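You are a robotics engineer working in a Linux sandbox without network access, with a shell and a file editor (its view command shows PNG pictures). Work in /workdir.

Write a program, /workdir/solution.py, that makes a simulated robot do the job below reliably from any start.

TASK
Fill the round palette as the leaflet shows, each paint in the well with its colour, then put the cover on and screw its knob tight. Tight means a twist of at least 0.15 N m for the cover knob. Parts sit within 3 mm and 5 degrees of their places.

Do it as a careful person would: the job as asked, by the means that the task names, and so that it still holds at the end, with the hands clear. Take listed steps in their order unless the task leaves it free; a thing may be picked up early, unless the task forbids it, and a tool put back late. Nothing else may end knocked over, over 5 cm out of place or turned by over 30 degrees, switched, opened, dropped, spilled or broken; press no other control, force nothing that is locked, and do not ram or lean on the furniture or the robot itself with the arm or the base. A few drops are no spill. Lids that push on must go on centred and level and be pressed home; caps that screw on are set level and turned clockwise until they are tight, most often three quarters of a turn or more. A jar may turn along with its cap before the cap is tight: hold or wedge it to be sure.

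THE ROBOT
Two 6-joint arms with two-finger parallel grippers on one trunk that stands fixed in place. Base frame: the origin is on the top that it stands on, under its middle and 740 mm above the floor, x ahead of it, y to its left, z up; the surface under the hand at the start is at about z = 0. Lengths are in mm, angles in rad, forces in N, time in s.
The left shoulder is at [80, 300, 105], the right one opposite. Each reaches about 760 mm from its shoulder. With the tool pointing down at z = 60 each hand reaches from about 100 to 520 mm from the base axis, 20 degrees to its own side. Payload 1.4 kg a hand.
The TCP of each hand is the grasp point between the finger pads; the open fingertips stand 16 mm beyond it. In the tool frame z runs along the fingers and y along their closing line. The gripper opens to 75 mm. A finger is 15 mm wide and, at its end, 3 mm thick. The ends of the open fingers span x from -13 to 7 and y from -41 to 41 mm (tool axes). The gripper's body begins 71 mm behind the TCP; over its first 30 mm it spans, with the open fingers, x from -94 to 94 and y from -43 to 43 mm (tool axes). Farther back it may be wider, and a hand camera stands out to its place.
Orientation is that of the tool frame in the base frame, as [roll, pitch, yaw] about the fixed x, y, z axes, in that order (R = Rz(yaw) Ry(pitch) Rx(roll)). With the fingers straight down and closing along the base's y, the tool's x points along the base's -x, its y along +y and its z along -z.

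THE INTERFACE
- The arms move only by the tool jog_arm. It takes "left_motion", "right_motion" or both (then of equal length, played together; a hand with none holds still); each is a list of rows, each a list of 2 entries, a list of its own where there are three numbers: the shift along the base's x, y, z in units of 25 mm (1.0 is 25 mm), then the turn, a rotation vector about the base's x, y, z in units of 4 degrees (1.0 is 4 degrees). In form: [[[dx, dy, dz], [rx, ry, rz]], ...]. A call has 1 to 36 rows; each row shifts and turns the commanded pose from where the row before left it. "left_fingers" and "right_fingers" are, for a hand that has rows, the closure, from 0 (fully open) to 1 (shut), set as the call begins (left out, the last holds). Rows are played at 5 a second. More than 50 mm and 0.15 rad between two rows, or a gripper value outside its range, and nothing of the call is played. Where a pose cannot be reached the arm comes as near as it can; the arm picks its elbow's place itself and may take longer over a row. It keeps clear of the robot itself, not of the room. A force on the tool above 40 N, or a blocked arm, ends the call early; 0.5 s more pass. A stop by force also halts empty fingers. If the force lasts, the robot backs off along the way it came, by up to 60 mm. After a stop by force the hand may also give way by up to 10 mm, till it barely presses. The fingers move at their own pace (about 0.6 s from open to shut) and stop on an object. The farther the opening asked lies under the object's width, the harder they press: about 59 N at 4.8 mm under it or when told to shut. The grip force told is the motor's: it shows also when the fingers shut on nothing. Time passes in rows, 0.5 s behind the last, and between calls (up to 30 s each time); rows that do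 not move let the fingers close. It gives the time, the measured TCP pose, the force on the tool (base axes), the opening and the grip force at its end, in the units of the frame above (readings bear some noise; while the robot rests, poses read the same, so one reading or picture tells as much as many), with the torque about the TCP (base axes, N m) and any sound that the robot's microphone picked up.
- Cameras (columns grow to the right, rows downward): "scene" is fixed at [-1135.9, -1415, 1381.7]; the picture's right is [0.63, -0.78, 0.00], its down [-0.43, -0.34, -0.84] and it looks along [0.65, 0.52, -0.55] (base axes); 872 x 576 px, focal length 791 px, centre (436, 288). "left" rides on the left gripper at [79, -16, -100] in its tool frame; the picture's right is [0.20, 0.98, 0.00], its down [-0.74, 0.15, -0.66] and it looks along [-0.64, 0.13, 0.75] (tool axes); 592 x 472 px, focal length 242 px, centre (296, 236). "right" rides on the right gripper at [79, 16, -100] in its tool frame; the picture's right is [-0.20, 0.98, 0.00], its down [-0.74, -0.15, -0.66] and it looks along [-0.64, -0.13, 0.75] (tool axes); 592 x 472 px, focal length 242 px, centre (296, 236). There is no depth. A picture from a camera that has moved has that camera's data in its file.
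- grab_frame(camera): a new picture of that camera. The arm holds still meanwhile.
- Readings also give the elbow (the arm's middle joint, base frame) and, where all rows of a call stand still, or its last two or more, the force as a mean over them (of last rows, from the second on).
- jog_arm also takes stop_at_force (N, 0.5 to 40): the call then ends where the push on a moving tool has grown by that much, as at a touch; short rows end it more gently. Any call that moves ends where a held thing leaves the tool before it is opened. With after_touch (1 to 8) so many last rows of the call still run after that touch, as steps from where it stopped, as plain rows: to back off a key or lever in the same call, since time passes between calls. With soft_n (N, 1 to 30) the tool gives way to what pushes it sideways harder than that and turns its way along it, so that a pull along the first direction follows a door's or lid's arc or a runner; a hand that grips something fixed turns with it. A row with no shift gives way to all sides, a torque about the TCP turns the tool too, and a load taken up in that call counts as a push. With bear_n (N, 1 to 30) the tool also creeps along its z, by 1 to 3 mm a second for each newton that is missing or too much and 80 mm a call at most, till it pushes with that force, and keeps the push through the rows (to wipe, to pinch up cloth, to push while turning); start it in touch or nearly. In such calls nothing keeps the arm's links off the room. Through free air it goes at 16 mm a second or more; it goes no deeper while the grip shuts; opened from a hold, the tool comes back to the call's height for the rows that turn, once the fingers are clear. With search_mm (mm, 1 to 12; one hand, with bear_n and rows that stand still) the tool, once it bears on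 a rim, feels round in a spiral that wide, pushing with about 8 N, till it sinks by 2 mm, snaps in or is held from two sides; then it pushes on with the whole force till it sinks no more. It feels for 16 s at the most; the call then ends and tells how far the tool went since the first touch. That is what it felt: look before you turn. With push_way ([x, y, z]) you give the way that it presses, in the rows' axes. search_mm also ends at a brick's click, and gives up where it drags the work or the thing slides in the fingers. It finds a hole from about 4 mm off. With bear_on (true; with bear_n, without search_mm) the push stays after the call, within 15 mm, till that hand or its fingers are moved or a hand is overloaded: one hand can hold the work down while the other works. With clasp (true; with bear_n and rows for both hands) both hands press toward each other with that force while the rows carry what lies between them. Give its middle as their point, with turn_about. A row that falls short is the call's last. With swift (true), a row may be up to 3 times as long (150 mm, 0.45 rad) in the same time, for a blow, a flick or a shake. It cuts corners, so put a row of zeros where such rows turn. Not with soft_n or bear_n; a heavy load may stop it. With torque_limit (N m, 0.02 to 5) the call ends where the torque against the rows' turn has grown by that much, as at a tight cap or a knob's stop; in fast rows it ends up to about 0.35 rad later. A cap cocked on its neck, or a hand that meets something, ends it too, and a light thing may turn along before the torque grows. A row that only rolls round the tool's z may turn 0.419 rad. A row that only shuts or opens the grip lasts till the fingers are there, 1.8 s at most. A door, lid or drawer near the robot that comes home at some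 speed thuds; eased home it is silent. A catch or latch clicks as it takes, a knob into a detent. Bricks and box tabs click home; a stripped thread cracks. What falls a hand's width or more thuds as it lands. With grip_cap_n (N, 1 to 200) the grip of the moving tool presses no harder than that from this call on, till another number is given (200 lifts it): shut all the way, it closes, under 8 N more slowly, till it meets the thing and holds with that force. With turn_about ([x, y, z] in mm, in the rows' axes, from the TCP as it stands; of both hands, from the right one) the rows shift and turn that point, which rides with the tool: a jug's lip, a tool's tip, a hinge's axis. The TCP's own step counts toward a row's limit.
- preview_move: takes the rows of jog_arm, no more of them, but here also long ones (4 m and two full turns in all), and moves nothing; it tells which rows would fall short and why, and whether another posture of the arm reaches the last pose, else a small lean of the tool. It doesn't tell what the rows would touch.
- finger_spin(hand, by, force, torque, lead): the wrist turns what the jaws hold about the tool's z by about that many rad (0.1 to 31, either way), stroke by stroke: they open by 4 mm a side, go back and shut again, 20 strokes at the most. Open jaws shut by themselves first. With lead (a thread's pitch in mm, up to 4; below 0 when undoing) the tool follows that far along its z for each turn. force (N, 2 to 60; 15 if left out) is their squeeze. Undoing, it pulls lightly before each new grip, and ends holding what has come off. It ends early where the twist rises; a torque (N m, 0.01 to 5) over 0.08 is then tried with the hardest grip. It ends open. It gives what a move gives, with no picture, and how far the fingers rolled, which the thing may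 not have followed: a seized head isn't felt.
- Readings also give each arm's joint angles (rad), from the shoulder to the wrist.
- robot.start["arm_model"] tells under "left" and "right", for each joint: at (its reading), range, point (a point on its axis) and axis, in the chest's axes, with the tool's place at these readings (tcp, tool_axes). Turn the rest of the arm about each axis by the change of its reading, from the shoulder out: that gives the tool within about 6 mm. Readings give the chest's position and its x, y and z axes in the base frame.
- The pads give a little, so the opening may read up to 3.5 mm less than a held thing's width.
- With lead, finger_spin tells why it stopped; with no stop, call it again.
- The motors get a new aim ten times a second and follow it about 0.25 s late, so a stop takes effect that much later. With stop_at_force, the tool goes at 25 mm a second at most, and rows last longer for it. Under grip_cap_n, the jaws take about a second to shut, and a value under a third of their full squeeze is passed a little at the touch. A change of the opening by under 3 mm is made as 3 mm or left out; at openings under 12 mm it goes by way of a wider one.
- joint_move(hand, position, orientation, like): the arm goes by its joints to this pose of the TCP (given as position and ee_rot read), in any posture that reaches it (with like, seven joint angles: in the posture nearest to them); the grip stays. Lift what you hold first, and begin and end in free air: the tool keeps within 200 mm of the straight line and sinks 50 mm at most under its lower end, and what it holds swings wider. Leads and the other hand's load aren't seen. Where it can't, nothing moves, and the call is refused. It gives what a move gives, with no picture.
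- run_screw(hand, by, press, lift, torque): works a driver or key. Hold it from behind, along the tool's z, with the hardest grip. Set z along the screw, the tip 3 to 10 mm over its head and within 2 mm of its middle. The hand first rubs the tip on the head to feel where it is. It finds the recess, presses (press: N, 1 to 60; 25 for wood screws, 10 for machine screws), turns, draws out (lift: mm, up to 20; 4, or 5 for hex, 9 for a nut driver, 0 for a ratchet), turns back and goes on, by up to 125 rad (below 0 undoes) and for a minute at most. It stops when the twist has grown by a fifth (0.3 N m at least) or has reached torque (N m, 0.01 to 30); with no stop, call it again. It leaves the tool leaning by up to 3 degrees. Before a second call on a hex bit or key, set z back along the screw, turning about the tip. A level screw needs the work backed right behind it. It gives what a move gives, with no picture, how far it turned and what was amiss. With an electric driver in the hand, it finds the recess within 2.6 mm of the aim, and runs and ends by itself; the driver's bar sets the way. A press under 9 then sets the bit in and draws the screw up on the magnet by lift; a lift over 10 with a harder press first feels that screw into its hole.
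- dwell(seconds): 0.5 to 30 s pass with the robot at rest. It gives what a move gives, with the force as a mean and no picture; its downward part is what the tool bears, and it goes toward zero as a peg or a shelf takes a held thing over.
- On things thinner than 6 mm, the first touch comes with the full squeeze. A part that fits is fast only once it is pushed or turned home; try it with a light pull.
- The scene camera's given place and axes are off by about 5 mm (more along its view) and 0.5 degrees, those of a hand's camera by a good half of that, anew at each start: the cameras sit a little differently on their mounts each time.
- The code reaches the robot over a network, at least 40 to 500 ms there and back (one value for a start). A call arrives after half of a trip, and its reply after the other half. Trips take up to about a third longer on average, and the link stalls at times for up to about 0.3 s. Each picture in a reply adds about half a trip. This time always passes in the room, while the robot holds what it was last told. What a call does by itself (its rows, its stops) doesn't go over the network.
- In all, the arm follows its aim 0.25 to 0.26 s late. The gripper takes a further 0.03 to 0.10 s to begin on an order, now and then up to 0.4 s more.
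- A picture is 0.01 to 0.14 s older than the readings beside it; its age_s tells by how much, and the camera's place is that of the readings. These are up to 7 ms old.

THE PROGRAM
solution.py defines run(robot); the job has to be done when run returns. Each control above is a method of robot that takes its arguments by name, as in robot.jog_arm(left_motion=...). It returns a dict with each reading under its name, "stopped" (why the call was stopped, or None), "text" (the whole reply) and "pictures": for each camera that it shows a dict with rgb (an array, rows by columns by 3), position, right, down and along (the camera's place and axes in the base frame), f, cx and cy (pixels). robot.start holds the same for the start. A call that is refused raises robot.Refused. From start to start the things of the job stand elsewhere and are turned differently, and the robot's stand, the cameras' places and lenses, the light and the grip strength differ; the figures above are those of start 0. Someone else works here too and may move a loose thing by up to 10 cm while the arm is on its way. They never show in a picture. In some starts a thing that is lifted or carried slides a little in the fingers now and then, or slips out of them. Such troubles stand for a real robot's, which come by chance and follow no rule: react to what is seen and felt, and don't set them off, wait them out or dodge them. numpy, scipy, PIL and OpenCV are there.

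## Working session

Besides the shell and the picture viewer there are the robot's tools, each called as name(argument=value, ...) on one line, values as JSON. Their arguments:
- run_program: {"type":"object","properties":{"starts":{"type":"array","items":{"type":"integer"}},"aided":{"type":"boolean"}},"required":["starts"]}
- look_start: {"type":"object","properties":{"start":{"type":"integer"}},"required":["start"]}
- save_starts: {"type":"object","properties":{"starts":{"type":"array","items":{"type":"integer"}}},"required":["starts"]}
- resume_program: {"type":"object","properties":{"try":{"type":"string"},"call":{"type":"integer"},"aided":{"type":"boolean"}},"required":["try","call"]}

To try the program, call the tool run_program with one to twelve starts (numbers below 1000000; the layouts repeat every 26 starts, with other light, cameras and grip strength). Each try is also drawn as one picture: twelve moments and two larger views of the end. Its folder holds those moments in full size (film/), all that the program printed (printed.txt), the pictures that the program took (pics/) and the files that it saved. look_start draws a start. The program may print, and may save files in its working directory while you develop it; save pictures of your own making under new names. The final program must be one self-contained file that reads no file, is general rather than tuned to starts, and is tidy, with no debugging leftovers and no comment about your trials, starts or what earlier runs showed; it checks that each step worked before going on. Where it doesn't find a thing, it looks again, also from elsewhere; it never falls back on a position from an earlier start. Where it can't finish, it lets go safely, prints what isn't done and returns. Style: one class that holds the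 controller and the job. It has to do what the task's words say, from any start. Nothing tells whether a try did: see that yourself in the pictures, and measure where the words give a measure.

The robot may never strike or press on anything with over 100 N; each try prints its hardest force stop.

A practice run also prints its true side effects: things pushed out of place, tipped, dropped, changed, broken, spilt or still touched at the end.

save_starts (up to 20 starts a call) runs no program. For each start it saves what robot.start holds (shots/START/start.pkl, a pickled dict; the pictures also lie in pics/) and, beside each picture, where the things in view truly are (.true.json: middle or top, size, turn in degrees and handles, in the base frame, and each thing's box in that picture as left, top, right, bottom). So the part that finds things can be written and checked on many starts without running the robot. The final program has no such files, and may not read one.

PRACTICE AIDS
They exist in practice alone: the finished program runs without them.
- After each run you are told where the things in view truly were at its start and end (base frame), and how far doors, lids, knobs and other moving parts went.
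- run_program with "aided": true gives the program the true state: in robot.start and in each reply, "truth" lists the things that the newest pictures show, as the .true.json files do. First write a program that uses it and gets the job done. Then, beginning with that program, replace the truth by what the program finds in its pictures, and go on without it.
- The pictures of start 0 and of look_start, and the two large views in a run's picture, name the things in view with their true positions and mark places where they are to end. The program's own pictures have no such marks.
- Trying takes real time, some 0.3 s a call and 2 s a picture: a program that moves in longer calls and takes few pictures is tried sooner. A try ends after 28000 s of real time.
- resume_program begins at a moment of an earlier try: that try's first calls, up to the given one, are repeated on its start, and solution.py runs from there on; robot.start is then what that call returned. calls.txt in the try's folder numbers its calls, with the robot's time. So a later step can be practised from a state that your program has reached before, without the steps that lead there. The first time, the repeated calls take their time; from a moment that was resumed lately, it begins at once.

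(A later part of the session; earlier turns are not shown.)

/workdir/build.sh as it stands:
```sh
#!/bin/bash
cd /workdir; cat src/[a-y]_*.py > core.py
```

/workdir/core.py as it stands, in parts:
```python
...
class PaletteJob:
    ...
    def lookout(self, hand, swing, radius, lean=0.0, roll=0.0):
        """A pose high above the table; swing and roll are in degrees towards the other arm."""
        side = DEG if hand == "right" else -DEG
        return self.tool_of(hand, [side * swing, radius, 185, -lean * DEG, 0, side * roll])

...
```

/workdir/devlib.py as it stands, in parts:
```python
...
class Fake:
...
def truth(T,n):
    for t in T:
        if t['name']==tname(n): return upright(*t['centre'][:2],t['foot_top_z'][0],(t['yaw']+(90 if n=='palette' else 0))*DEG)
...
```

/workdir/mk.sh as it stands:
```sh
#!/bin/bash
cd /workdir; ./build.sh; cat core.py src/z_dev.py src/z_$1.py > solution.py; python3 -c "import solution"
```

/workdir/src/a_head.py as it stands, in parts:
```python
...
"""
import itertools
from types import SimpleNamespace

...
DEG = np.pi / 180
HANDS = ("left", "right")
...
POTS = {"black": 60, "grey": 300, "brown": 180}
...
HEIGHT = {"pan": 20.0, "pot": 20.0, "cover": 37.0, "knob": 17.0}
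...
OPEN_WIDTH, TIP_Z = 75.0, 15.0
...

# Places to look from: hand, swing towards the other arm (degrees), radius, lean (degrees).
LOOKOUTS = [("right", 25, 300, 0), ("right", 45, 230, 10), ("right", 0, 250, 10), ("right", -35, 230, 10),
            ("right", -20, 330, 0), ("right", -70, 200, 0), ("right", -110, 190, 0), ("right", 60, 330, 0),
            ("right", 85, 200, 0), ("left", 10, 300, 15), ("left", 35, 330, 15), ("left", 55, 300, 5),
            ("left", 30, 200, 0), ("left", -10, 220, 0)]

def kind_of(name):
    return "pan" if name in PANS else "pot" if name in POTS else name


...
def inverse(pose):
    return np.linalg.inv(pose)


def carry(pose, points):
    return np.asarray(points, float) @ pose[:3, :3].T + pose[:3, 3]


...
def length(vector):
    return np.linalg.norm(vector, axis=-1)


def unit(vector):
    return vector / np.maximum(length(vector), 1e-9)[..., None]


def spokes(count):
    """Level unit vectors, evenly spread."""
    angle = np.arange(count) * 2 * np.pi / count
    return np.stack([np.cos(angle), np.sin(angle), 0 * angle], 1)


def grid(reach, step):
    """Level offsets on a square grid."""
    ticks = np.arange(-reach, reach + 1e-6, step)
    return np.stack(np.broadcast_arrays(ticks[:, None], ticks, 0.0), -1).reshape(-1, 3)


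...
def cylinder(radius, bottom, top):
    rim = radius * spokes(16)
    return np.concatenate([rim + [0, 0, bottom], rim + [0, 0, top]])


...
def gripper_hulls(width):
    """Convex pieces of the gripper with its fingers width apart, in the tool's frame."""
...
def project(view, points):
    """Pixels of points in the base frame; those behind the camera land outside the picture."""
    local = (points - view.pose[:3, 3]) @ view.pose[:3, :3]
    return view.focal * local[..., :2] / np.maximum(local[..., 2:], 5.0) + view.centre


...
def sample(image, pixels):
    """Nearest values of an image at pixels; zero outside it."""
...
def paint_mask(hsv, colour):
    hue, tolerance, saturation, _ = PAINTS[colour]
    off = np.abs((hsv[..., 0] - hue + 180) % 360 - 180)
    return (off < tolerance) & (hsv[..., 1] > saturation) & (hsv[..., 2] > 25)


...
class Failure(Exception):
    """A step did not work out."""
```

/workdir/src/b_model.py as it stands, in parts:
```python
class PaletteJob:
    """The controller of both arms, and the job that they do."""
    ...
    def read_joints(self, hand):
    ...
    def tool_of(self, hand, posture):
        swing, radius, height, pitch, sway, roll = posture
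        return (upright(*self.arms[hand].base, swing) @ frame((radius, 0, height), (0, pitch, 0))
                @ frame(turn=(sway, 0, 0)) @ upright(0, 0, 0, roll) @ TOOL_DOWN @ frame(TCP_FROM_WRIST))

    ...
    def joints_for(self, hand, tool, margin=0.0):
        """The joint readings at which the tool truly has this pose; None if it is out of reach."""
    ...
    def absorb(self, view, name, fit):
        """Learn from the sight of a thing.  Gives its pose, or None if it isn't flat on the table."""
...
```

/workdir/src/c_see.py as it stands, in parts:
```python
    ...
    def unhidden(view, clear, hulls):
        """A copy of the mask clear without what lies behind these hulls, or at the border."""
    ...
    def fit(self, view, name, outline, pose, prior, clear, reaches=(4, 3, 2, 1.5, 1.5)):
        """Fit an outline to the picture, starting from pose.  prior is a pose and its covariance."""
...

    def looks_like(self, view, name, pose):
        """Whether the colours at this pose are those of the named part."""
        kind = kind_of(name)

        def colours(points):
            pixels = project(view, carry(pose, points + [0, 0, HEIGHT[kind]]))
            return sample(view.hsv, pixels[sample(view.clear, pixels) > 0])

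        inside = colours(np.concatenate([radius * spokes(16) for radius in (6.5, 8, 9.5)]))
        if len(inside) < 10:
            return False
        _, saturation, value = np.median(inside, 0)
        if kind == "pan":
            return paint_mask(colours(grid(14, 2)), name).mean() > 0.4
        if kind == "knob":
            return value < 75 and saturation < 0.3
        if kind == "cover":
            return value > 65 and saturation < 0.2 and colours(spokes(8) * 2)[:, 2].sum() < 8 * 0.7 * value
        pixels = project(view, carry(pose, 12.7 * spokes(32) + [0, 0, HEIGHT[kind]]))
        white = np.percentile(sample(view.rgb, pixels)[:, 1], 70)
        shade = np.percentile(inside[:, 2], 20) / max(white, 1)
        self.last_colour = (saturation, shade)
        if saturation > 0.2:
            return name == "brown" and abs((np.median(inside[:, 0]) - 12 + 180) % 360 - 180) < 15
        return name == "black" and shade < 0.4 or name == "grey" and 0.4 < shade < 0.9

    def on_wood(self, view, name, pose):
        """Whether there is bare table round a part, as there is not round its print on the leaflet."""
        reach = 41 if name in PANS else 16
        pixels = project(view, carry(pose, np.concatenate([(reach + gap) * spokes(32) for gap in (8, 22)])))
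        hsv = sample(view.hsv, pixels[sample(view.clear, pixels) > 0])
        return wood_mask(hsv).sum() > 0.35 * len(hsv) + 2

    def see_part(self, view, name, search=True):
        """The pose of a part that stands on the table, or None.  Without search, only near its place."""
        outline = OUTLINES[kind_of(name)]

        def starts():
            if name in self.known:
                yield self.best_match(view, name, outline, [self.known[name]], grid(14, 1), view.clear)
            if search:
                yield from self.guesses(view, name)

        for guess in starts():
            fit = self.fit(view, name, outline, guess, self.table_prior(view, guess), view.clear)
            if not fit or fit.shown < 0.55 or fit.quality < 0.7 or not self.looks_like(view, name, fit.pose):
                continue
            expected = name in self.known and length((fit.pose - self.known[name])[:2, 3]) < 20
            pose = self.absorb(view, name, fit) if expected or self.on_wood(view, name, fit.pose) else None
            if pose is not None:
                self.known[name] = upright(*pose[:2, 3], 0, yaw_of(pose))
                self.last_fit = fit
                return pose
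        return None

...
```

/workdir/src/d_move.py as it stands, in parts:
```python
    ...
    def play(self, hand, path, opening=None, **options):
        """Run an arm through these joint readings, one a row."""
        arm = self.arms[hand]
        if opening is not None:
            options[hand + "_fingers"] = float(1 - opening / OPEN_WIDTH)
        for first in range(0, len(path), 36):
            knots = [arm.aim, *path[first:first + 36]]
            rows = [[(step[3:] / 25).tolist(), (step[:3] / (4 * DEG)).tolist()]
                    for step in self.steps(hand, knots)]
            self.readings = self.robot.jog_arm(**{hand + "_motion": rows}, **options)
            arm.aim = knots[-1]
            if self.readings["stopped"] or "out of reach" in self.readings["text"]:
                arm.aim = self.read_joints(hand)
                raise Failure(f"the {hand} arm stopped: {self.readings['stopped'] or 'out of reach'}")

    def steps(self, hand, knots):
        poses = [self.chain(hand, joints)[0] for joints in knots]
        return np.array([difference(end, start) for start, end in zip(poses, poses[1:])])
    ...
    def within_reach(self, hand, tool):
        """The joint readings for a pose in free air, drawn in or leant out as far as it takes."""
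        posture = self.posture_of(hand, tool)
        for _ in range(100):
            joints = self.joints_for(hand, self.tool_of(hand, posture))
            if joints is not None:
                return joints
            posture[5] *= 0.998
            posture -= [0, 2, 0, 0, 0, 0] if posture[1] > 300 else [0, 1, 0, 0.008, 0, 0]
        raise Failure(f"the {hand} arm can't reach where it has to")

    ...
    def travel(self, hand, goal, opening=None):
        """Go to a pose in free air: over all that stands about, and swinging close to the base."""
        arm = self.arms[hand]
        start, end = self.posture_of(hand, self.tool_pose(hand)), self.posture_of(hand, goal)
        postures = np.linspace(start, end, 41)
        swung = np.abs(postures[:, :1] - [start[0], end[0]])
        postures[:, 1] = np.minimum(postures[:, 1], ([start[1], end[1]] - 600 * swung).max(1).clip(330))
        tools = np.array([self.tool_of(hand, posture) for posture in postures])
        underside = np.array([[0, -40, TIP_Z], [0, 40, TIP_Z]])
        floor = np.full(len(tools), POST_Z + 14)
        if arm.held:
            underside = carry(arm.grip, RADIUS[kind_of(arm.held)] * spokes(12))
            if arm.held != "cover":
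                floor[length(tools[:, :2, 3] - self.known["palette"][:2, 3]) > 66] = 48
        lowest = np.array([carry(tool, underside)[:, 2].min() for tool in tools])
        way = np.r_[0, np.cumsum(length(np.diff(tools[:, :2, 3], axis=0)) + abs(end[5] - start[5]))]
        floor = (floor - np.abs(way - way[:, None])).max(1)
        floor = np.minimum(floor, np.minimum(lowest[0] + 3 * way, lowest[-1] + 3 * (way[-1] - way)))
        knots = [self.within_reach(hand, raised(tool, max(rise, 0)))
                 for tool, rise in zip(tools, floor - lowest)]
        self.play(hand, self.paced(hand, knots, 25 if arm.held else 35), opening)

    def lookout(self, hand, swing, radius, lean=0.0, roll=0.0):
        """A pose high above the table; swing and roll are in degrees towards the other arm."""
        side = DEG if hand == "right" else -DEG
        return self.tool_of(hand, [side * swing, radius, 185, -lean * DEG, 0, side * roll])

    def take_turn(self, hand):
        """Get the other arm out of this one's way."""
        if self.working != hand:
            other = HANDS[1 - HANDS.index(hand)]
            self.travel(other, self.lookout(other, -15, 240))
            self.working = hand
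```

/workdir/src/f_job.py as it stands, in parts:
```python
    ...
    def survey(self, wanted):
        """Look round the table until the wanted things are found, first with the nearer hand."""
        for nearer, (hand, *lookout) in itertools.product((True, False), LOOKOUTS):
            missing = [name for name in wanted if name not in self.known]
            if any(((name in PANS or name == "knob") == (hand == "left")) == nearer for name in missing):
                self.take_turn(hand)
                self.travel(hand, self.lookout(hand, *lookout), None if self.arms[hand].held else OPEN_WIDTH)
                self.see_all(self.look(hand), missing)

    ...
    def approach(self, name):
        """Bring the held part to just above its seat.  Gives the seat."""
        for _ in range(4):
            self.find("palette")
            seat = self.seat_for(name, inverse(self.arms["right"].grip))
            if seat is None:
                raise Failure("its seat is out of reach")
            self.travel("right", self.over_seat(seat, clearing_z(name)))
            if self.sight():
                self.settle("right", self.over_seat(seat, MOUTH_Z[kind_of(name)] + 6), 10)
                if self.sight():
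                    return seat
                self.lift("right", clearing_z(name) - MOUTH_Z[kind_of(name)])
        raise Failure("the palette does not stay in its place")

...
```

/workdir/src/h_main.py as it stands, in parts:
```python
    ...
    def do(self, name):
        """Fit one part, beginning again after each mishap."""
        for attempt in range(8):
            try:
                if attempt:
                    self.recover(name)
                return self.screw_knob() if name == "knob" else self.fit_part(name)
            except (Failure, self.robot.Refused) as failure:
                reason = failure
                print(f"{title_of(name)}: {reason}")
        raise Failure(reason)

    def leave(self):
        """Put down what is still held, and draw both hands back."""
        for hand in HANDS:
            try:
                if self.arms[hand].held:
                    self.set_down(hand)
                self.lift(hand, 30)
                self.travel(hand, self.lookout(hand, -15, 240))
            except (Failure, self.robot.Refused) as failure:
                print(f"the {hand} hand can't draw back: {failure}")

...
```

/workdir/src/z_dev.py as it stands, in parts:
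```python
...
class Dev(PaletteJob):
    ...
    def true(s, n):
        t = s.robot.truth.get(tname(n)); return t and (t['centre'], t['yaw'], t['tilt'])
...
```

```bash
cd /workdir && python3 - <<'EOF'
p='src/c_see.py'; s=open(p).read()
a=s.index('    def looks_like('); b=s.index('    def on_wood(')
s=s[:a]+'''    def looks_like(self, view, name, pose):
        """Whether the colours at this pose are those of the named part."""
        kind = kind_of(name)

        def colours(points, image=view.hsv):
            pixels = project(view, carry(pose, points + [0, 0, HEIGHT[kind]]))
            return sample(image, pixels[sample(view.clear, pixels) > 0])

        inside = colours(np.concatenate([radius * spokes(16) for radius in (6.5, 8, 9.5)]))
        if len(inside) < 10:
            return False
        _, saturation, value = np.median(inside, 0)
        if kind == "pan":
            return paint_mask(colours(grid(14, 2)), name).mean() > 0.4
        if kind == "knob":
            return value < 75 and saturation < 0.3
        if kind == "cover":
            return value > 50 and saturation < 0.2 and colours(spokes(8) * 2)[:, 2].sum() < 8 * 0.7 * value
        return self.paint_in_pot(view, pose) == name

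    @staticmethod
    def paint_in_pot(view, pose):
        """The paint in a pot at this pose, told by its shade against the white rim beside it; or None."""
        out = spokes(32)
        pixels = np.float32([project(view, carry(pose, radius * out + [0, 0, HEIGHT["pot"]]))
                             for radius in (9.5, 12.75, 16)])
        shown = sample(view.clear, pixels).all(0)
        far = (out @ carry(inverse(pose), view.pose[:3, 3]) < 0)[shown]
        paint, rim, outside = cv2.remap(view.rgb, pixels - 0.5, None, cv2.INTER_LINEAR)[:, shown] + 1
        if shown.sum() < 8 or (rim[far, 2] > 1.15 * outside[far, 2]).sum() < 0.5 * far.sum():
            return None
        shade, redness = np.median(paint[:, 1] / rim[:, 1]), np.median(1 - paint[:, 2] / paint[:, 0])
        if shade > 0.8:
            return None
        return "brown" if redness > 0.2 else "black" if shade < 0.42 else "grey"

'''+s[b:]
s=s.replace('''            if not fit or fit.shown < 0.55 or fit.quality < 0.7 or not self.looks_like(view, name, fit.pose):
                continue
            expected = name in self.known and length((fit.pose - self.known[name])[:2, 3]) < 20
            pose = self.absorb(view, name, fit) if expected or self.on_wood(view, name, fit.pose) else None
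''','''            if not fit or fit.shown < 0.55 or fit.quality < 0.7 or not self.looks_like(view, name, fit.pose):
                continue
            expected = name in self.known and length((fit.pose - self.known[name])[:2, 3]) < 20
            plain = fit.quality > (0.88 if name in POTS else 0.78) and self.on_wood(view, name, fit.pose)
            steep = unit(view.pose[:3, 3] - fit.pose[:3, 3])[2] > 0.47
            pose = self.absorb(view, name, fit) if steep and (expected or plain) else None
''')
open(p,'w').write(s)
EOF
./build.sh; cat > dev29.py <<'EOF'
from devlib import *
import glob
st=pickle.load(open('shots/8/start.pkl','rb')); J=PaletteJob(Fake(st)); print(np.array(st['arm_model']['right']['range']))
for s in range(26):
    T={}
    for f in glob.glob(f'shots/{s}/pics/*.true.json'):
        for t in json.load(open(f))['things']: T[t['name']]=t
    out=[]
    for n in list(POTS)+['cover']:
        p=truth(T.values(),n)
        if p is None: out.append('   ?    '); continue
        d=p[:2,3]-[60,-300]; out.append('%3.0f@%4.0f'%(length(d),np.arctan2(d[1],d[0])/DEG))
    sa=T.get('saucer'); le=T.get('palette leaflet')
    print(s,*out,'saucer',sa and sa['centre'][:2],'leaflet',le and le['centre'][:2],le and le['yaw'],sep='  ')
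EOF
python3 dev29.py
```

```text
[[-2.58  3.02]
 [-1.54  2.06]
 [ 0.    0.  ]
 [ 0.03  3.05]
 [-1.54  1.54]
 [ 0.03  3.11]
 [-2.06  2.06]]
0  198@ -41  165@ -25  262@ -52  386@ -26  saucer  [57.0, -535.0]  leaflet  [644.0, -154.0]  -92.0
1  145@ -16     ?      167@ -42  334@ -29  saucer  [7.0, -485.0]  leaflet  [594.0, -156.0]  -91.0
2  117@   6  189@ -19  133@ -58  381@ -27  saucer  [57.0, -535.0]  leaflet  [644.0, -207.0]  -90.0
3  144@ -16  119@  61  131@ -44  341@ -28  saucer  [7.0, -485.0]  leaflet  [594.0, -165.0]  -89.0
4  130@ -50  149@  20  259@ -53  385@ -26  saucer  [57.0, -535.0]  leaflet  [641.0, -209.0]  -91.0
5     ?      126@  90   96@ -49  317@ -19  saucer  None  leaflet  [526.0, 9.0]  -89.0
6  153@ -45  178@ -21  227@ -47  373@ -27  saucer  [57.0, -535.0]  leaflet  [638.0, -200.0]  -90.0
7  105@ -14  174@  -3  187@ -26  403@ -29  saucer  [57.0, -535.0]  leaflet  [648.0, -254.0]  -90.0
8  147@  92  201@  85  107@ 151  196@  -4  saucer  None  leaflet  [488.0, -50.0]  -90.0
9  197@ -30  111@  37  282@ -50  395@ -25  saucer  [57.0, -535.0]  leaflet  [650.0, -170.0]  -90.0
10  206@ -28  154@ -29  182@ -62  399@ -28  saucer  [57.0, -535.0]  leaflet  [647.0, -170.0]  -90.0
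11  211@ -38  183@ -25  171@ -51  411@ -30  saucer  [57.0, -535.0]  leaflet  None  None
12  132@ -29  193@ -24  189@ -57  389@ -25  saucer  [57.0, -535.0]  leaflet  [638.0, -200.0]  -90.0
13  229@ -27   90@  44  161@ -46  386@ -24  saucer  [57.0, -535.0]  leaflet  [646.0, -233.0]  -91.0
14  199@ -38  143@ -30  283@ -54  391@ -28  saucer  [57.0, -535.0]  leaflet  [646.0, -208.0]  -89.0
15  207@ -23   99@  39  109@ -31  449@ -21  saucer  [57.0, -535.0]  leaflet  [627.0, -110.0]  -89.0
16   99@ -18  185@ -24  191@ -48  441@ -27  saucer  [57.0, -535.0]  leaflet  None  None
17     ?       94@  37  196@ -44  345@ -27  saucer  None  leaflet  [572.0, -54.0]  -89.0
18  114@ -41  124@  44     ?      307@ -20  saucer  None  leaflet  [593.0, -242.0]  -91.0
19  150@  -3  181@ -27  202@ -62  386@ -25  saucer  [57.0, -535.0]  leaflet  [639.0, -200.0]  -91.0
20  193@ -39  174@ -25  269@ -49  389@ -28  saucer  [57.0, -535.0]  leaflet  [644.0, -168.0]  -88.0
21     ?      190@ -24  211@ -42  412@ -31  saucer  [57.0, -535.0]  leaflet  [633.0, -116.0]  -93.0
22  174@ -40  210@ -21  286@ -46  380@ -26  saucer  [57.0, -535.0]  leaflet  [638.0, -200.0]  -90.0
23   96@ -19  164@  -7  214@ -53  380@ -25  saucer  [57.0, -535.0]  leaflet  [638.0, -204.0]  -90.0
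24  224@ -30  168@ -13  144@ -53  394@ -24  saucer  [57.0, -535.0]  leaflet  [652.0, -233.0]  -90.0
25  149@ -15  179@  13  136@ -51  370@ -23  saucer  [57.0, -535.0]  leaflet  [644.0, -194.0]  -92.0
```

```bash
cd /workdir && cat > dev30.py <<'EOF'
from devlib import *
st=pickle.load(open('shots/8/start.pkl','rb')); J=PaletteJob(Fake(st))
G=np.stack(np.meshgrid(np.arange(-120,641,20),np.arange(-620,461,20),[20.],indexing='ij'),-1).reshape(-1,3)
dr=length(G[:,:2]-[60,-300]); dl=length(G[:,:2]-[60,300])
want=(dr>80)&(dl>80)&(length(G[:,:2])>70)&(np.minimum(dr,dl)<580)
def cover(hand,*lk):
    tool=J.lookout(hand,*lk); q=J.joints_for(hand,tool,.05)
    if q is None: return None
    pts=carry(tool,np.concatenate(gripper_hulls(75)+[cylinder(25,-130,-90)+[79,0,0]]))
    if length(pts[:,:2]).min()<75 or length(pts[:,:2]-J.arms[hand].base[:2]).min()<70: return None
    v=SimpleNamespace(pose=tool@J.arms[hand].mount,focal=242,centre=np.array([296,236]))
    hulls=[carry(tool,h) for h in gripper_hulls(75)]
    clear=J.unhidden(v,np.ones((472,592),np.uint8),hulls)
    ok=np.ones(len(G),bool)
    for d in spokes(6)*14: ok&=sample(clear,project(v,G+d))>0
    ray=v.pose[:3,3]-G; ok&=unit(ray)[:,2]>.55
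    for c,r in (((60,-300),65),((60,300),65),((0,0),45)):
        t=np.clip(((np.array(c)-G[:,:2])*ray[:,:2]).sum(1)/(ray[:,:2]**2).sum(1),0,1)
        ok&=length(G[:,:2]+t[:,None]*ray[:,:2]-c)>r
    return ok&want
def plot(cnt):
    M=cnt.reshape(39,55); W=want.reshape(39,55)
    for i in range(38,-1,-1): print('%4d'%(-120+20*i),''.join((str(min(M[i,j],9)) if M[i,j] else '.') if W[i,j] else ' ' for j in range(54,-1,-1)))
if __name__=='__main__':
    cs=[cover(*l) for l in LOOKOUTS]; print([None if c is None else int(c.sum()) for c in cs])
    cnt=sum(c.astype(int) for c in cs if c is not None); plot(cnt)
    cand={(h,s,r,le,ro):cover(h,s,r,le,ro) for h in HANDS for s in range(-100,100,15) for r in (160,200,260,330) for le in (0,15) for ro in (-100,-50,0,50,100)}
    cand={k:c for k,c in cand.items() if c is not None}
    for _ in range(7):
        k=max(cand,key=lambda k:(cand[k]&(cnt==0)).sum()+.2*(cand[k]&(cnt==1)).sum()); print(k,(cand[k]&(cnt==0)).sum()); cnt=cnt+cand[k]
    plot(cnt)
EOF
python3 dev30.py
```

```text
[237, 188, 184, 186, 224, None, None, 223, None, 158, 165, 212, None, 188]
 640                                                        
 620  ...............               ...............         
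 600 ...................         .....................      
 580 .....................     .........................    
 560 ....................... .............................  
 540 ...................................11.......1111.......
 520 ................................11111.......111111.....
 500 ........1111112.............1111121111......1111111....
 480 ....1....122221....11.....111111121111..11..1111111....
 460 ...1121122222211..21111...1111111111222122211111111....
 440 ..2222211222232212321111...22222211122333332211111.....
 420 122222221222332243322111...2233321112344332222111......
 400 12222222122233344432221....1333333223444332222221......
 380 12222222112233444443221.11.32333342225554332222311.....
 360 .122222211223444444332.1233433334442355544323232211....
 340 ..22222211124444454343223334323344344554444322322222111
 320 ...2222211124444554434444434433344333554444423333322211
 300 ...12111...12223433344454445534444333354444333333332111
 280 ...11111..122223333444445555534444433333444333333311111
 260 1..1111111112222322234444454433334333332333333333111111
 240 1111111111111222212222444333333332222331222333322111111
 220 1111111111111122111122223223333322111....12223222222222
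 200 1111111111111..11111222233333321111.......1111222222111
 180 11111111111......11122233322221111.........111112211111
 160 11111111..........11222333333211............11111111111
 140 111111.. ..........233333333222....... ......1111111111
 120 111...     .....111133333332211.....     .....111111111
 100 1....       ..11111123333332111....       .....11111111
  80 .....       ..11111111223311111....       .............
  60 ....         .11111111   111......         ............
  40 .....       ...111111     .........       .............
  20 .....       ........       ........       .............
   0 ......     .........       .........     ..............
 -20 ........ ...........       ........... ................
 -40 .....................     .............................
 -60 ......................   ..............................
 -80 .......................................................
-100 .......................................................
-120 .......................................................
('right', -100, 160, 0, -100) 158
('left', 80, 160, 0, -100) 94
('right', 80, 160, 0, -100) 90
('left', 5, 330, 15, -50) 87
('right', -10, 330, 15, -100) 74
('left', -100, 160, 0, -100) 67
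('right', 20, 330, 15, 100) 58
 640                                                        
 620  .............11               1111.....111111         
 600 ............1111111         1111111....1111111111      
 580 ............111111111     1111111111...11111111111.    
 560 ......111...111111111.. .11111111111..1111111111.....  
 540 .....1111...11111111.......111111112111111112211.......
 520 ....111111..1111111..........11122222111111.111111.....
 500 ...1111122212231111.........122223223211111.1111111....
 480 ...121111233332111.11.....1222222322321122112111111....
 460 ...11322333333221.211111112222222223443233322222211....
 440 ..22222223333433223211121113333332234444444332222211...
 420 1222222223334433433221121113344432334555443333222111...
 400 1222222223334444443222111112444435445655343333332111...
 380 1222223322334454444322112214344335444776433333342211...
 360 .133333322334544444332.23445433345645776443243433221...
 340 .133333322235444454343234445323345566775444322433332111
 320 .113333322235444554434445544433345555775444423344432211
 300 .112322211122223433344455445534445455565444333334432111
 280 .112222211222223333444445555534445555444544333333311111
 260 1111111111112333322235545554433446444443433333333111111
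 240 1111111111122333212233565443333444433442322333322111111
 220 1111221111222233111133344333334434322111123223222222222
 200 1112222222222112211133445443333223211222212211222222111
 180 1222222222321111111133455432222222122122211222112211111
 160 22222222111221111.1134455543322211221122211122211111111
 140 22222211 11221111..2555555432231112211 2111112222111111
 120 222111     .21112211455555422221112.     11111222221111
 100 21111       .122222134555442222111.       1111122222111
  80 11111       .122222222344422222111.       111111111111.
  60 1111         122222222   222111111         111111111111
  40 1111.       111222222     111111111       .111111111111
  20 1111.       11111111       11111111       .111111.11111
   0 11112.     111111111       111111111     .211111..11111
 -20 11112211 1111111111.       .1111111111 11221111....1111
 -40 11112211111111111....     ....11111111111221111....1111
 -60 1111122111111111......   ......1111111112211111.....111
 -80 11111111111111...................11111111111111.....111
-100 .111111....11.....................11....1111111......11
-120 .11111...................................11111.......11
```

```bash
cd /workdir && cat > dev31.py <<'EOF'
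import dev30
from dev30 import *
import glob
def lookout(hand,swing,radius,height,lean,roll):
    side = DEG if hand == "right" else -DEG
    return J.tool_of(hand, [side * swing, radius, height, -lean * DEG, 0, side * roll])
J.lookout=lookout
def cov(h,*k):
    c=cover(h,*k)
    if c is None: return None
    cam=(lookout(h,*k)@J.arms[h].mount)[:3,3]; return c&(length(G-cam)<390)
wt={h:np.zeros(len(G)) for h in HANDS}
for s in range(26):
    for t in json.load(open(f'shots/{s}/pics/000_scene.true.json'))['things']:
        n=t['name']; h='left' if 'pan' in n and 'paint' in n or 'knob' in n else 'right' if 'pot' in n or 'palette cover' in n or 'round' in n else None
        if h: wt[h]+=np.exp(-length(G[:,:2]-t['centre'][:2])**2/2/25**2)
cand={(h,s,r,z,le,ro):cov(h,s,r,z,le,ro) for h in HANDS for s in range(-100,100,15) for r in (160,200,250,300) for z in (190,240) for le in (0,15) for ro in (-100,-50,0,50,100)}
cand={k:c for k,c in cand.items() if c is not None}
cnt=np.zeros(len(G),int); tot=wt['left']+wt['right']
for i in range(18):
    def gain(k):
        w=wt[k[0]]+.3*tot+(.02 if i<8 else .3); return ((cand[k]*w)*np.where(cnt==0,1,np.where(cnt==1,.1,0))).sum()*(1-abs(k[5])/1500)
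    k=max(cand,key=gain); cnt=cnt+cand[k]; print(k,'%.3f %.3f'%(tot[cnt>0].sum()/tot[want].sum(),(cnt>0).sum()/want.sum()))
plot(cnt)
EOF
python3 dev31.py
```

```text
('left', 35, 300, 240, 15, -100) 0.457 0.135
('right', -25, 250, 190, 0, 0) 0.701 0.262
('left', 35, 250, 240, 15, 0) 0.799 0.325
('right', 35, 250, 190, 0, -50) 0.879 0.380
('left', 20, 300, 190, 0, 100) 0.940 0.424
('right', -40, 200, 240, 15, -50) 0.956 0.474
('left', 50, 250, 190, 15, 100) 0.973 0.500
('right', 35, 160, 190, 0, -100) 0.986 0.535
('left', 80, 200, 240, 15, 50) 0.993 0.587
('left', 5, 300, 190, 0, -50) 0.995 0.631
('right', -10, 300, 240, 15, 0) 0.997 0.686
('right', -100, 160, 240, 15, -50) 0.997 0.746
('left', -10, 300, 240, 15, -50) 0.998 0.791
('left', -100, 160, 190, 0, -100) 0.998 0.831
('right', 95, 160, 190, 0, 100) 0.998 0.853
('right', -25, 300, 190, 15, 100) 0.999 0.880
('left', 35, 300, 190, 15, -100) 0.999 0.883
('right', 5, 300, 240, 15, 100) 0.999 0.906
 640                                                        
 620  ......11111111.               ...111111111...         
 600 .....11111111211.11         .....1111111111...111      
 580 ....11111111122221222     11....11111111111...11111    
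 560 .....111111123222122212 2111.....11211112221..1111111  
 540 .1...11111122222223333222222....12222111322111111111111
 520 1111121111222222222333222232..1222222112333122121111111
 500 1112221111223222221333322332112222222222333222221111111
 480 1122222111344332222332223331122222233233333234322111111
 460 1222222323444543433122233331132323333333333334442322111
 440 122223333444554453323433332113244553443333333444443211.
 420 222233333444555444424553332112344554543333334444444321.
 400 222223334544555444345555331113444554555333334444444421.
 380 ..2223335565555554445555531123433533343233334444444221.
 360 ..1123335555555555556555531123432323333322333344442211.
 340 1111113444455555555566665332223223223233223333444432111
 320 1111112444333334455567766452223222222222234334444332221
 300 111111244333234334555776634311222222222332334444333222.
 280 1111123333332323345567765334112221222233344334433322111
 260 2222223332233323555567664434422211113333466433323311111
 240 2222223322222234444567664444422211322444555433333222222
 220 2222344322223233433565664445422222333344455533332222222
 200 2223323333233333324465544444522222333333444432222222221
 180 2322222333434333323345533344522222333222344432222111121
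 160 2222222333245433233333333343533333343332323332222111122
 140 12222222 33454333322333333333333333322 2222222222122222
 120 111111     2442122212233333222223332     21112233322222
 100 11111       13111112222333222222223       1122333331111
  80 11111       .1.11122222332222222222       2222222221111
  60 1111         .11112222   222222221         222222222111
  40 1111.       ..1112222     221122211       1222222221111
  20 1111.       .1112222       11122211       1122222211111
   0 11111.     ..1112222       .11222111     11112222111111
 -20 111111.. .....111221       .1112221111 .111111211111111
 -40 1111111.......1111111     ..111112111111111111111111111
 -60 1111111.......1111111.   ...111111.11112111111..1111111
 -80 11111111.......111111.......1111111..121111111..1111111
-100 11111111.......111111.......1111111..11111111....11111.
-120 .111111.........1111........11111111.1111111.....1111..
```

```bash
cd /workdir && python3 - <<'EOF'
p='src/a_head.py'; s=open(p).read()
a=s.index('# Places to look from'); b=s.index('def kind_of')
s=s[:a]+'''# Places to look from: hand, and the wrist's swing, radius, height, lean and roll.
LOOKOUTS = [
    ("right", 25, 300, 190, 0, 0), ("right", -25, 250, 190, 0, 0), ("right", 35, 250, 190, 0, -50),
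    ("right", 35, 160, 190, 0, -100), ("right", -40, 200, 240, 15, -50), ("right", -10, 300, 240, 15, 0),
    ("right", 95, 160, 190, 0, 100), ("right", 5, 300, 240, 15, 100), ("right", -25, 300, 190, 15, 100),
    ("right", -100, 160, 240, 15, -50),
    ("left", 35, 250, 240, 15, 0), ("left", 35, 300, 240, 15, -100), ("left", 20, 300, 190, 0, 100),
    ("left", 50, 250, 190, 15, 100), ("left", 80, 200, 240, 15, 50), ("left", 5, 300, 190, 0, -50),
    ("left", -10, 300, 240, 15, -50), ("left", -100, 160, 190, 0, -100)]
REST = (-15, 240, 185, 0, 0)


'''+s[b:]
s=s.replace('''    """A step did not work out."""
''','''    """A step did not work out."""


class OutOfReach(Failure):
    """An arm can't get to where it has to."""
''')
s=s.replace("import itertools\n","import contextlib\nimport itertools\n")
open(p,'w').write(s)
p='src/d_move.py'; s=open(p).read()
s=s.replace('''            if self.readings["stopped"] or "out of reach" in self.readings["text"]:
                arm.aim = self.read_joints(hand)
                raise Failure(f"the {hand} arm stopped: {self.readings['stopped'] or 'out of reach'}")
''','''            if self.readings["stopped"] or "out of reach" in self.readings["text"]:
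                arm.aim = self.read_joints(hand)
                if self.readings["stopped"]:
                    raise Failure(self.readings["stopped"])
                raise OutOfReach(f"the {hand} arm fell short")
''')
s=s.replace('''raise Failure(f"the {hand} arm can't reach where it has to")''','''raise OutOfReach(f"the {hand} arm can't reach where it has to")''')
s=s.replace('''    def lookout(self, hand, swing, radius, lean=0.0, roll=0.0):
        """A pose high above the table; swing and roll are in degrees towards the other arm."""
        side = DEG if hand == "right" else -DEG
        return self.tool_of(hand, [side * swing, radius, 185, -lean * DEG, 0, side * roll])
''','''    def lookout(self, hand, swing, radius, height, lean, roll):
        """A pose high above the table.  Angles are in degrees, towards the other arm or outwards."""
        side = DEG if hand == "right" else -DEG
        return self.tool_of(hand, [side * swing, radius, height, -lean * DEG, 0, side * roll])
''')
s=s.replace("self.lookout(other, -15, 240)","self.lookout(other, *REST)")
s=s.replace('''        postures[:, 1] = np.minimum(postures[:, 1], ([start[1], end[1]] - 600 * swung).max(1).clip(330))
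''','''        inward = postures[:, 0] * (1 if hand == "right" else -1)
        widest = np.interp(inward, np.array([55, 90]) * DEG, [330, 130])
        postures[:, 1] = np.minimum(postures[:, 1], ([start[1], end[1]] - 600 * swung).max(1).clip(widest))
''')
open(p,'w').write(s)
p='src/h_main.py'; s=open(p).read()
s=s.replace("self.lookout(hand, -15, 240)","self.lookout(hand, *REST)")
open(p,'w').write(s)
p='src/f_job.py'; s=open(p).read()
s=s.replace('''                self.travel(hand, self.lookout(hand, *lookout), None if self.arms[hand].held else OPEN_WIDTH)
''','''                with contextlib.suppress(OutOfReach):
                    self.travel(hand, self.lookout(hand, *lookout), None if self.arms[hand].held else OPEN_WIDTH)
''')
open(p,'w').write(s)
p='src/h_main.py'; s=open(p).read()
s=s.replace("range(8)","range(4)")
open(p,'w').write(s)
EOF
./mk.sh full
```

```text
(no output)
```

run_program(starts=[4,8,13,5], aided=true)

```text
start 4: the program ran to its end; ended at 1509 s after 871 calls; force stops 0; side effects: none; picture: runs/015_start4/film.png
truly, at the start (base frame, mm): round palette middle [396.0, -194.0, 35.0], turned -86.0 degrees; blue paint pan middle [297.0, -15.0, 10.0], turned -12.0 degrees; red paint pan middle [399.0, -16.0, 10.0], turned 4.0 degrees; green paint pan middle [473.0, -15.0, 10.0], turned 12.0 degrees; yellow paint pan middle [208.0, 82.0, 10.0], turned -16.0 degrees; purple paint pan middle [385.0, 77.0, 10.0], turned 6.0 degrees; orange paint pan middle [513.0, 83.0, 10.0], turned -37.0 degrees; teal paint pan middle [308.0, 106.0, 10.0], turned -20.0 degrees; pink paint pan middle [333.0, 204.0, 10.0], turned 13.0 degrees; grey paint pot middle [200.0, -250.0, 10.0], turned -65.0 degrees; black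 paint pot middle [144.0, -399.0, 10.0], turned -69.0 degrees; brown paint pot middle [215.0, -507.0, 10.0], turned -58.0 degrees; palette cover middle [407.0, -466.0, 18.0], turned -88.0 degrees; cover knob middle [444.0, 202.0, 9.0], turned -89.0 degrees; palette leaflet middle [641.0, -209.0, 133.0], turned -91.0 degrees; saucer middle [57.0, -535.0, 14.0], turned -90.0 degrees
truly, at the end (base frame, mm): round palette middle [396.0, -194.0, 35.0], turned -86.0 degrees; blue paint pan middle [340.0, -146.0, 22.0], turned 139.0 degrees; red paint pan middle [400.0, -268.0, 22.0], turned -86.0 degrees; green paint pan middle [445.0, -138.0, 22.0], turned 49.0 degrees; yellow paint pan middle [470.0, -190.0, 22.0], turned 4.0 degrees; purple paint pan middle [323.0, -199.0, 22.0], turned -176.0 degrees; orange paint pan middle [451.0, -243.0, 22.0], turned -41.0 degrees; teal paint pan middle [390.0, -120.0, 22.0], turned 94.0 degrees; pink paint pan middle [347.0, -249.0, 22.0], turned -130.0 degrees; grey paint pot middle [412.0, -218.0, 22.0], turned -65.0 degrees; black paint pot middle [409.0, -168.0, 22.0], turned 71.0 degrees; brown paint pot middle [368.0, -196.0, 22.0], turned 4.0 degrees; palette cover middle [396.0, -194.0, 39.0], turned -52.0 degrees; cover knob middle [396.0, -194.0, 66.0], turned 177.0 degrees; saucer middle [57.0, -535.0, 14.0], turned -90.0 degrees; unfinished study middle [82.0, -680.0, 33.0], turned -90.0 degrees
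the grey pot: the right arm fell short
the grey pot: it could not be taken
The palette is filled, its cover is on and the knob is tight.

start 8: the program ran to its end; ended at 382 s after 240 calls; force stops 3, the hardest at 42 N; side effects: none; picture: runs/015_start8/film.png
truly, at the start (base frame, mm): round palette middle [246.0, -48.0, 35.0], turned -95.0 degrees; blue paint pan middle [68.0, 110.0, 10.0], turned -23.0 degrees; red paint pan middle [260.0, 127.0, 10.0], turned -3.0 degrees; green paint pan middle [323.0, 135.0, 10.0], turned 12.0 degrees; yellow paint pan middle [129.0, 218.0, 10.0], turned 15.0 degrees; purple paint pan middle [252.0, 217.0, 10.0], turned 6.0 degrees; orange paint pan middle [398.0, 219.0, 10.0], turned 11.0 degrees; teal paint pan middle [171.0, 339.0, 10.0], turned 7.0 degrees; pink paint pan middle [242.0, 312.0, 10.0], turned -11.0 degrees; grey paint pot middle [76.0, -100.0, 10.0], turned -112.0 degrees; black paint pot middle [55.0, -153.0, 10.0], turned -61.0 degrees; brown paint pot middle [-33.0, -248.0, 10.0], turned -84.0 degrees; palette cover middle [256.0, -314.0, 18.0], turned -89.0 degrees; cover knob middle [332.0, 304.0, 9.0], turned -92.0 degrees; palette leaflet middle [488.0, -50.0, 133.0], turned -90.0 degrees
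truly, at the end (base frame, mm): round palette middle [246.0, -48.0, 35.0], turned -95.0 degrees; blue paint pan middle [68.0, 110.0, 10.0], turned -23.0 degrees; red paint pan middle [240.0, -121.0, 22.0], turned -95.0 degrees; green paint pan middle [323.0, 135.0, 10.0], turned 12.0 degrees; yellow paint pan middle [129.0, 218.0, 10.0], turned 15.0 degrees; purple paint pan middle [252.0, 217.0, 10.0], turned 6.0 degrees; orange paint pan middle [415.0, 230.0, 10.0], turned 12.0 degrees; teal paint pan middle [171.0, 339.0, 10.0], turned 7.0 degrees; pink paint pan middle [190.0, -96.0, 22.0], turned -140.0 degrees; grey paint pot middle [258.0, -74.0, 22.0], turned 125.0 degrees; black paint pot middle [262.0, -25.0, 22.0], turned -83.0 degrees; brown paint pot middle [218.0, -45.0, 22.0], turned -11.0 degrees; palette cover middle [256.0, -314.0, 18.0], turned -89.0 degrees; cover knob middle [332.0, 304.0, 9.0], turned -92.0 degrees; palette leaflet middle [500.0, -54.0, 133.0], turned -91.0 degrees; saucer middle [-93.0, -385.0, 14.0], turned -90.0 degrees
the black pot: the right arm fell short
the grey pot: the right arm fell short
the brown pot: the right arm fell short
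the brown pot: the right arm fell short
the orange pan: the fingers did not close on it
the orange pan: stopped in row 4 (left hand): the force on the tool passed its limit at 41 N (the readings are from after the stop); the commanded pose is now the measured one
the orange pan: stopped in row 3 (left hand): the force on the tool passed its limit at 42 N (the readings are from after the stop); the commanded pose is now the measured one
the orange pan: stopped in row 2 (left hand): the force on the tool passed its limit at 40 N (the readings are from after the stop); the commanded pose is now the measured one
Not done: the orange pan, the yellow pan, the green pan, the teal pan, the blue pan, the purple pan, the cover, the knob (stopped in row 2 (left hand): the force on the tool passed its limit at 40 N (the readings are from after the stop); the commanded pose is now the measured one).

start 13: the program ran to its end; ended at 189 s after 162 calls; force stops 0; side effects: none; picture: runs/015_start13/film.png
truly, at the start (base frame, mm): round palette middle [341.0, -200.0, 35.0], turned -95.0 degrees; blue paint pan middle [284.0, -17.0, 10.0], turned -16.0 degrees; red paint pan middle [408.0, -21.0, 10.0], turned 4.0 degrees; green paint pan middle [474.0, -21.0, 10.0], turned 13.0 degrees; yellow paint pan middle [200.0, 60.0, 10.0], turned 21.0 degrees; purple paint pan middle [363.0, 72.0, 10.0], turned 4.0 degrees; orange paint pan middle [546.0, 79.0, 10.0], turned -27.0 degrees; teal paint pan middle [294.0, 147.0, 10.0], turned 8.0 degrees; pink paint pan middle [387.0, 198.0, 10.0], turned -5.0 degrees; grey paint pot middle [125.0, -238.0, 10.0], turned -71.0 degrees; black paint pot middle [264.0, -405.0, 10.0], turned -101.0 degrees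; brown paint pot middle [172.0, -415.0, 10.0], turned -100.0 degrees; palette cover middle [414.0, -454.0, 18.0], turned -90.0 degrees; cover knob middle [426.0, 64.0, 9.0], turned -58.0 degrees; palette leaflet middle [646.0, -233.0, 133.0], turned -91.0 degrees; saucer middle [57.0, -535.0, 14.0], turned -90.0 degrees
truly, at the end (base frame, mm): round palette middle [341.0, -200.0, 35.0], turned -95.0 degrees; blue paint pan middle [284.0, -17.0, 10.0], turned -16.0 degrees; red paint pan middle [408.0, -21.0, 10.0], turned 4.0 degrees; green paint pan middle [474.0, -21.0, 10.0], turned 13.0 degrees; yellow paint pan middle [200.0, 60.0, 10.0], turned 21.0 degrees; purple paint pan middle [363.0, 72.0, 10.0], turned 4.0 degrees; orange paint pan middle [546.0, 79.0, 10.0], turned -27.0 degrees; teal paint pan middle [294.0, 147.0, 10.0], turned 8.0 degrees; pink paint pan middle [387.0, 198.0, 10.0], turned -5.0 degrees; grey paint pot middle [125.0, -238.0, 10.0], turned -71.0 degrees; black paint pot middle [358.0, -177.0, 22.0], turned -20.0 degrees; brown paint pot middle [172.0, -415.0, 10.0], turned -100.0 degrees; palette cover middle [414.0, -454.0, 18.0], turned -90.0 degrees; cover knob middle [426.0, 64.0, 9.0], turned -58.0 degrees; saucer middle [57.0, -535.0, 14.0], turned -90.0 degrees; unfinished study middle [82.0, -680.0, 33.0], turned -90.0 degrees
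the grey pot: stopped in row 7 (left hand): the arm was blocked (forearm on something outside); the commanded pose is now the measured one
the grey pot: the right arm fell short
the grey pot: the right arm fell short
the grey pot: the right arm fell short
Not done: the grey pot, the brown pot, the pink pan, the red pan, the orange pan, the yellow pan, the green pan, the teal pan, the blue pan, the purple pan, the cover, the knob (the right arm fell short).

start 5: the program ran to its end; ended at 137 s after 350 calls; force stops 0; side effects: none; picture: runs/015_start5/film.png
truly, at the start (base frame, mm): round palette middle [260.0, -113.0, 35.0], turned -87.0 degrees; blue paint pan middle [90.0, -15.0, 10.0], turned -18.0 degrees; red paint pan middle [164.0, 63.0, 10.0], turned -9.0 degrees; green paint pan middle [375.0, 77.0, 10.0], turned 25.0 degrees; yellow paint pan middle [233.0, 65.0, 10.0], turned 0.0 degrees; purple paint pan middle [232.0, 170.0, 10.0], turned -2.0 degrees; orange paint pan middle [340.0, 173.0, 10.0], turned -13.0 degrees; teal paint pan middle [173.0, 159.0, 10.0], turned 3.0 degrees; pink paint pan middle [188.0, 271.0, 10.0], turned -33.0 degrees; grey paint pot middle [61.0, -174.0, 10.0], turned -73.0 degrees; brown paint pot middle [123.0, -372.0, 10.0], turned -114.0 degrees; palette cover middle [360.0, -401.0, 18.0], turned -72.0 degrees; cover knob middle [406.0, 295.0, 9.0], turned -72.0 degrees; palette leaflet middle [526.0, 9.0, 133.0], turned -89.0 degrees
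truly, at the end (base frame, mm): round palette middle [260.0, -113.0, 35.0], turned -87.0 degrees; blue paint pan middle [90.0, -15.0, 10.0], turned -18.0 degrees; red paint pan middle [164.0, 63.0, 10.0], turned -9.0 degrees; green paint pan middle [375.0, 77.0, 10.0], turned 25.0 degrees; yellow paint pan middle [233.0, 65.0, 10.0], turned 0.0 degrees; purple paint pan middle [232.0, 170.0, 10.0], turned -2.0 degrees; orange paint pan middle [340.0, 173.0, 10.0], turned -13.0 degrees; teal paint pan middle [173.0, 159.0, 10.0], turned 3.0 degrees; pink paint pan middle [188.0, 271.0, 10.0], turned -33.0 degrees; grey paint pot middle [276.0, -137.0, 22.0], turned 155.0 degrees; black paint pot middle [273.0, -88.0, 22.0], turned 17.0 degrees; brown paint pot middle [123.0, -372.0, 10.0], turned -114.0 degrees; palette cover middle [360.0, -401.0, 18.0], turned -72.0 degrees; cover knob middle [406.0, 295.0, 9.0], turned -72.0 degrees; saucer middle [-43.0, -435.0, 14.0], turned -90.0 degrees; unfinished study middle [-18.0, -580.0, 33.0], turned -90.0 degrees
the brown pot: there is no way to take it and bring it to its seat
the brown pot: there is no way to take it and bring it to its seat
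the brown pot: there is no way to take it and bring it to its seat
the brown pot: there is no way to take it and bring it to its seat
Not done: the brown pot, the pink pan, the red pan, the orange pan, the yellow pan, the green pan, the teal pan, the blue pan, the purple pan, the cover, the knob (there is no way to take it and bring it to its seat).
```

```bash
cd /workdir && ls && ls runs && wc -l src/*.py && cat mk.sh build.sh
```

```text
__pycache__
build.sh
core.py
dev0.py
dev1.py
dev10.py
dev11.py
dev12.py
dev13.py
dev14.py
dev15.py
dev16.py
dev17.py
dev18.py
dev19.py
dev2.py
dev20.py
dev21.py
dev22.py
dev23.py
dev24.py
dev25.py
dev26.py
dev27.py
dev28.py
dev29.py
dev3.py
dev30.py
dev31.py
dev4.py
dev5.py
dev6.py
dev7.py
dev8.py
dev9.py
devlib.py
kin.py
mk.sh
mont.py
pics
runs
shots
solution.py
src
start0
tmp
003_start0
004_start0
005_start1
005_start13
005_start20
005_start4
006_start13
006_start4
007_start0
008_start0
009_start0
010_start0
011_start0
012_start0
013_start0
014_start1
014_start13
014_start4
014_start8
015_start13
015_start4
015_start5
015_start8
  313 src/a_head.py
  182 src/b_model.py
  382 src/c_see.py
  106 src/d_move.py
   98 src/e_plan.py
  172 src/f_job.py
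   70 src/g_knob.py
   58 src/h_main.py
   64 src/z_dev.py
   23 src/z_exp1.py
   29 src/z_exp2.py
   13 src/z_exp3.py
   11 src/z_exp4.py
   11 src/z_exp5.py
   44 src/z_exp6.py
   19 src/z_exp7.py
    6 src/z_full.py
 1601 total
#!/bin/bash
cd /workdir; ./build.sh; cat core.py src/z_dev.py src/z_$1.py > solution.py; python3 -c "import solution"
#!/bin/bash
cd /workdir; cat src/[a-y]_*.py > core.py
```

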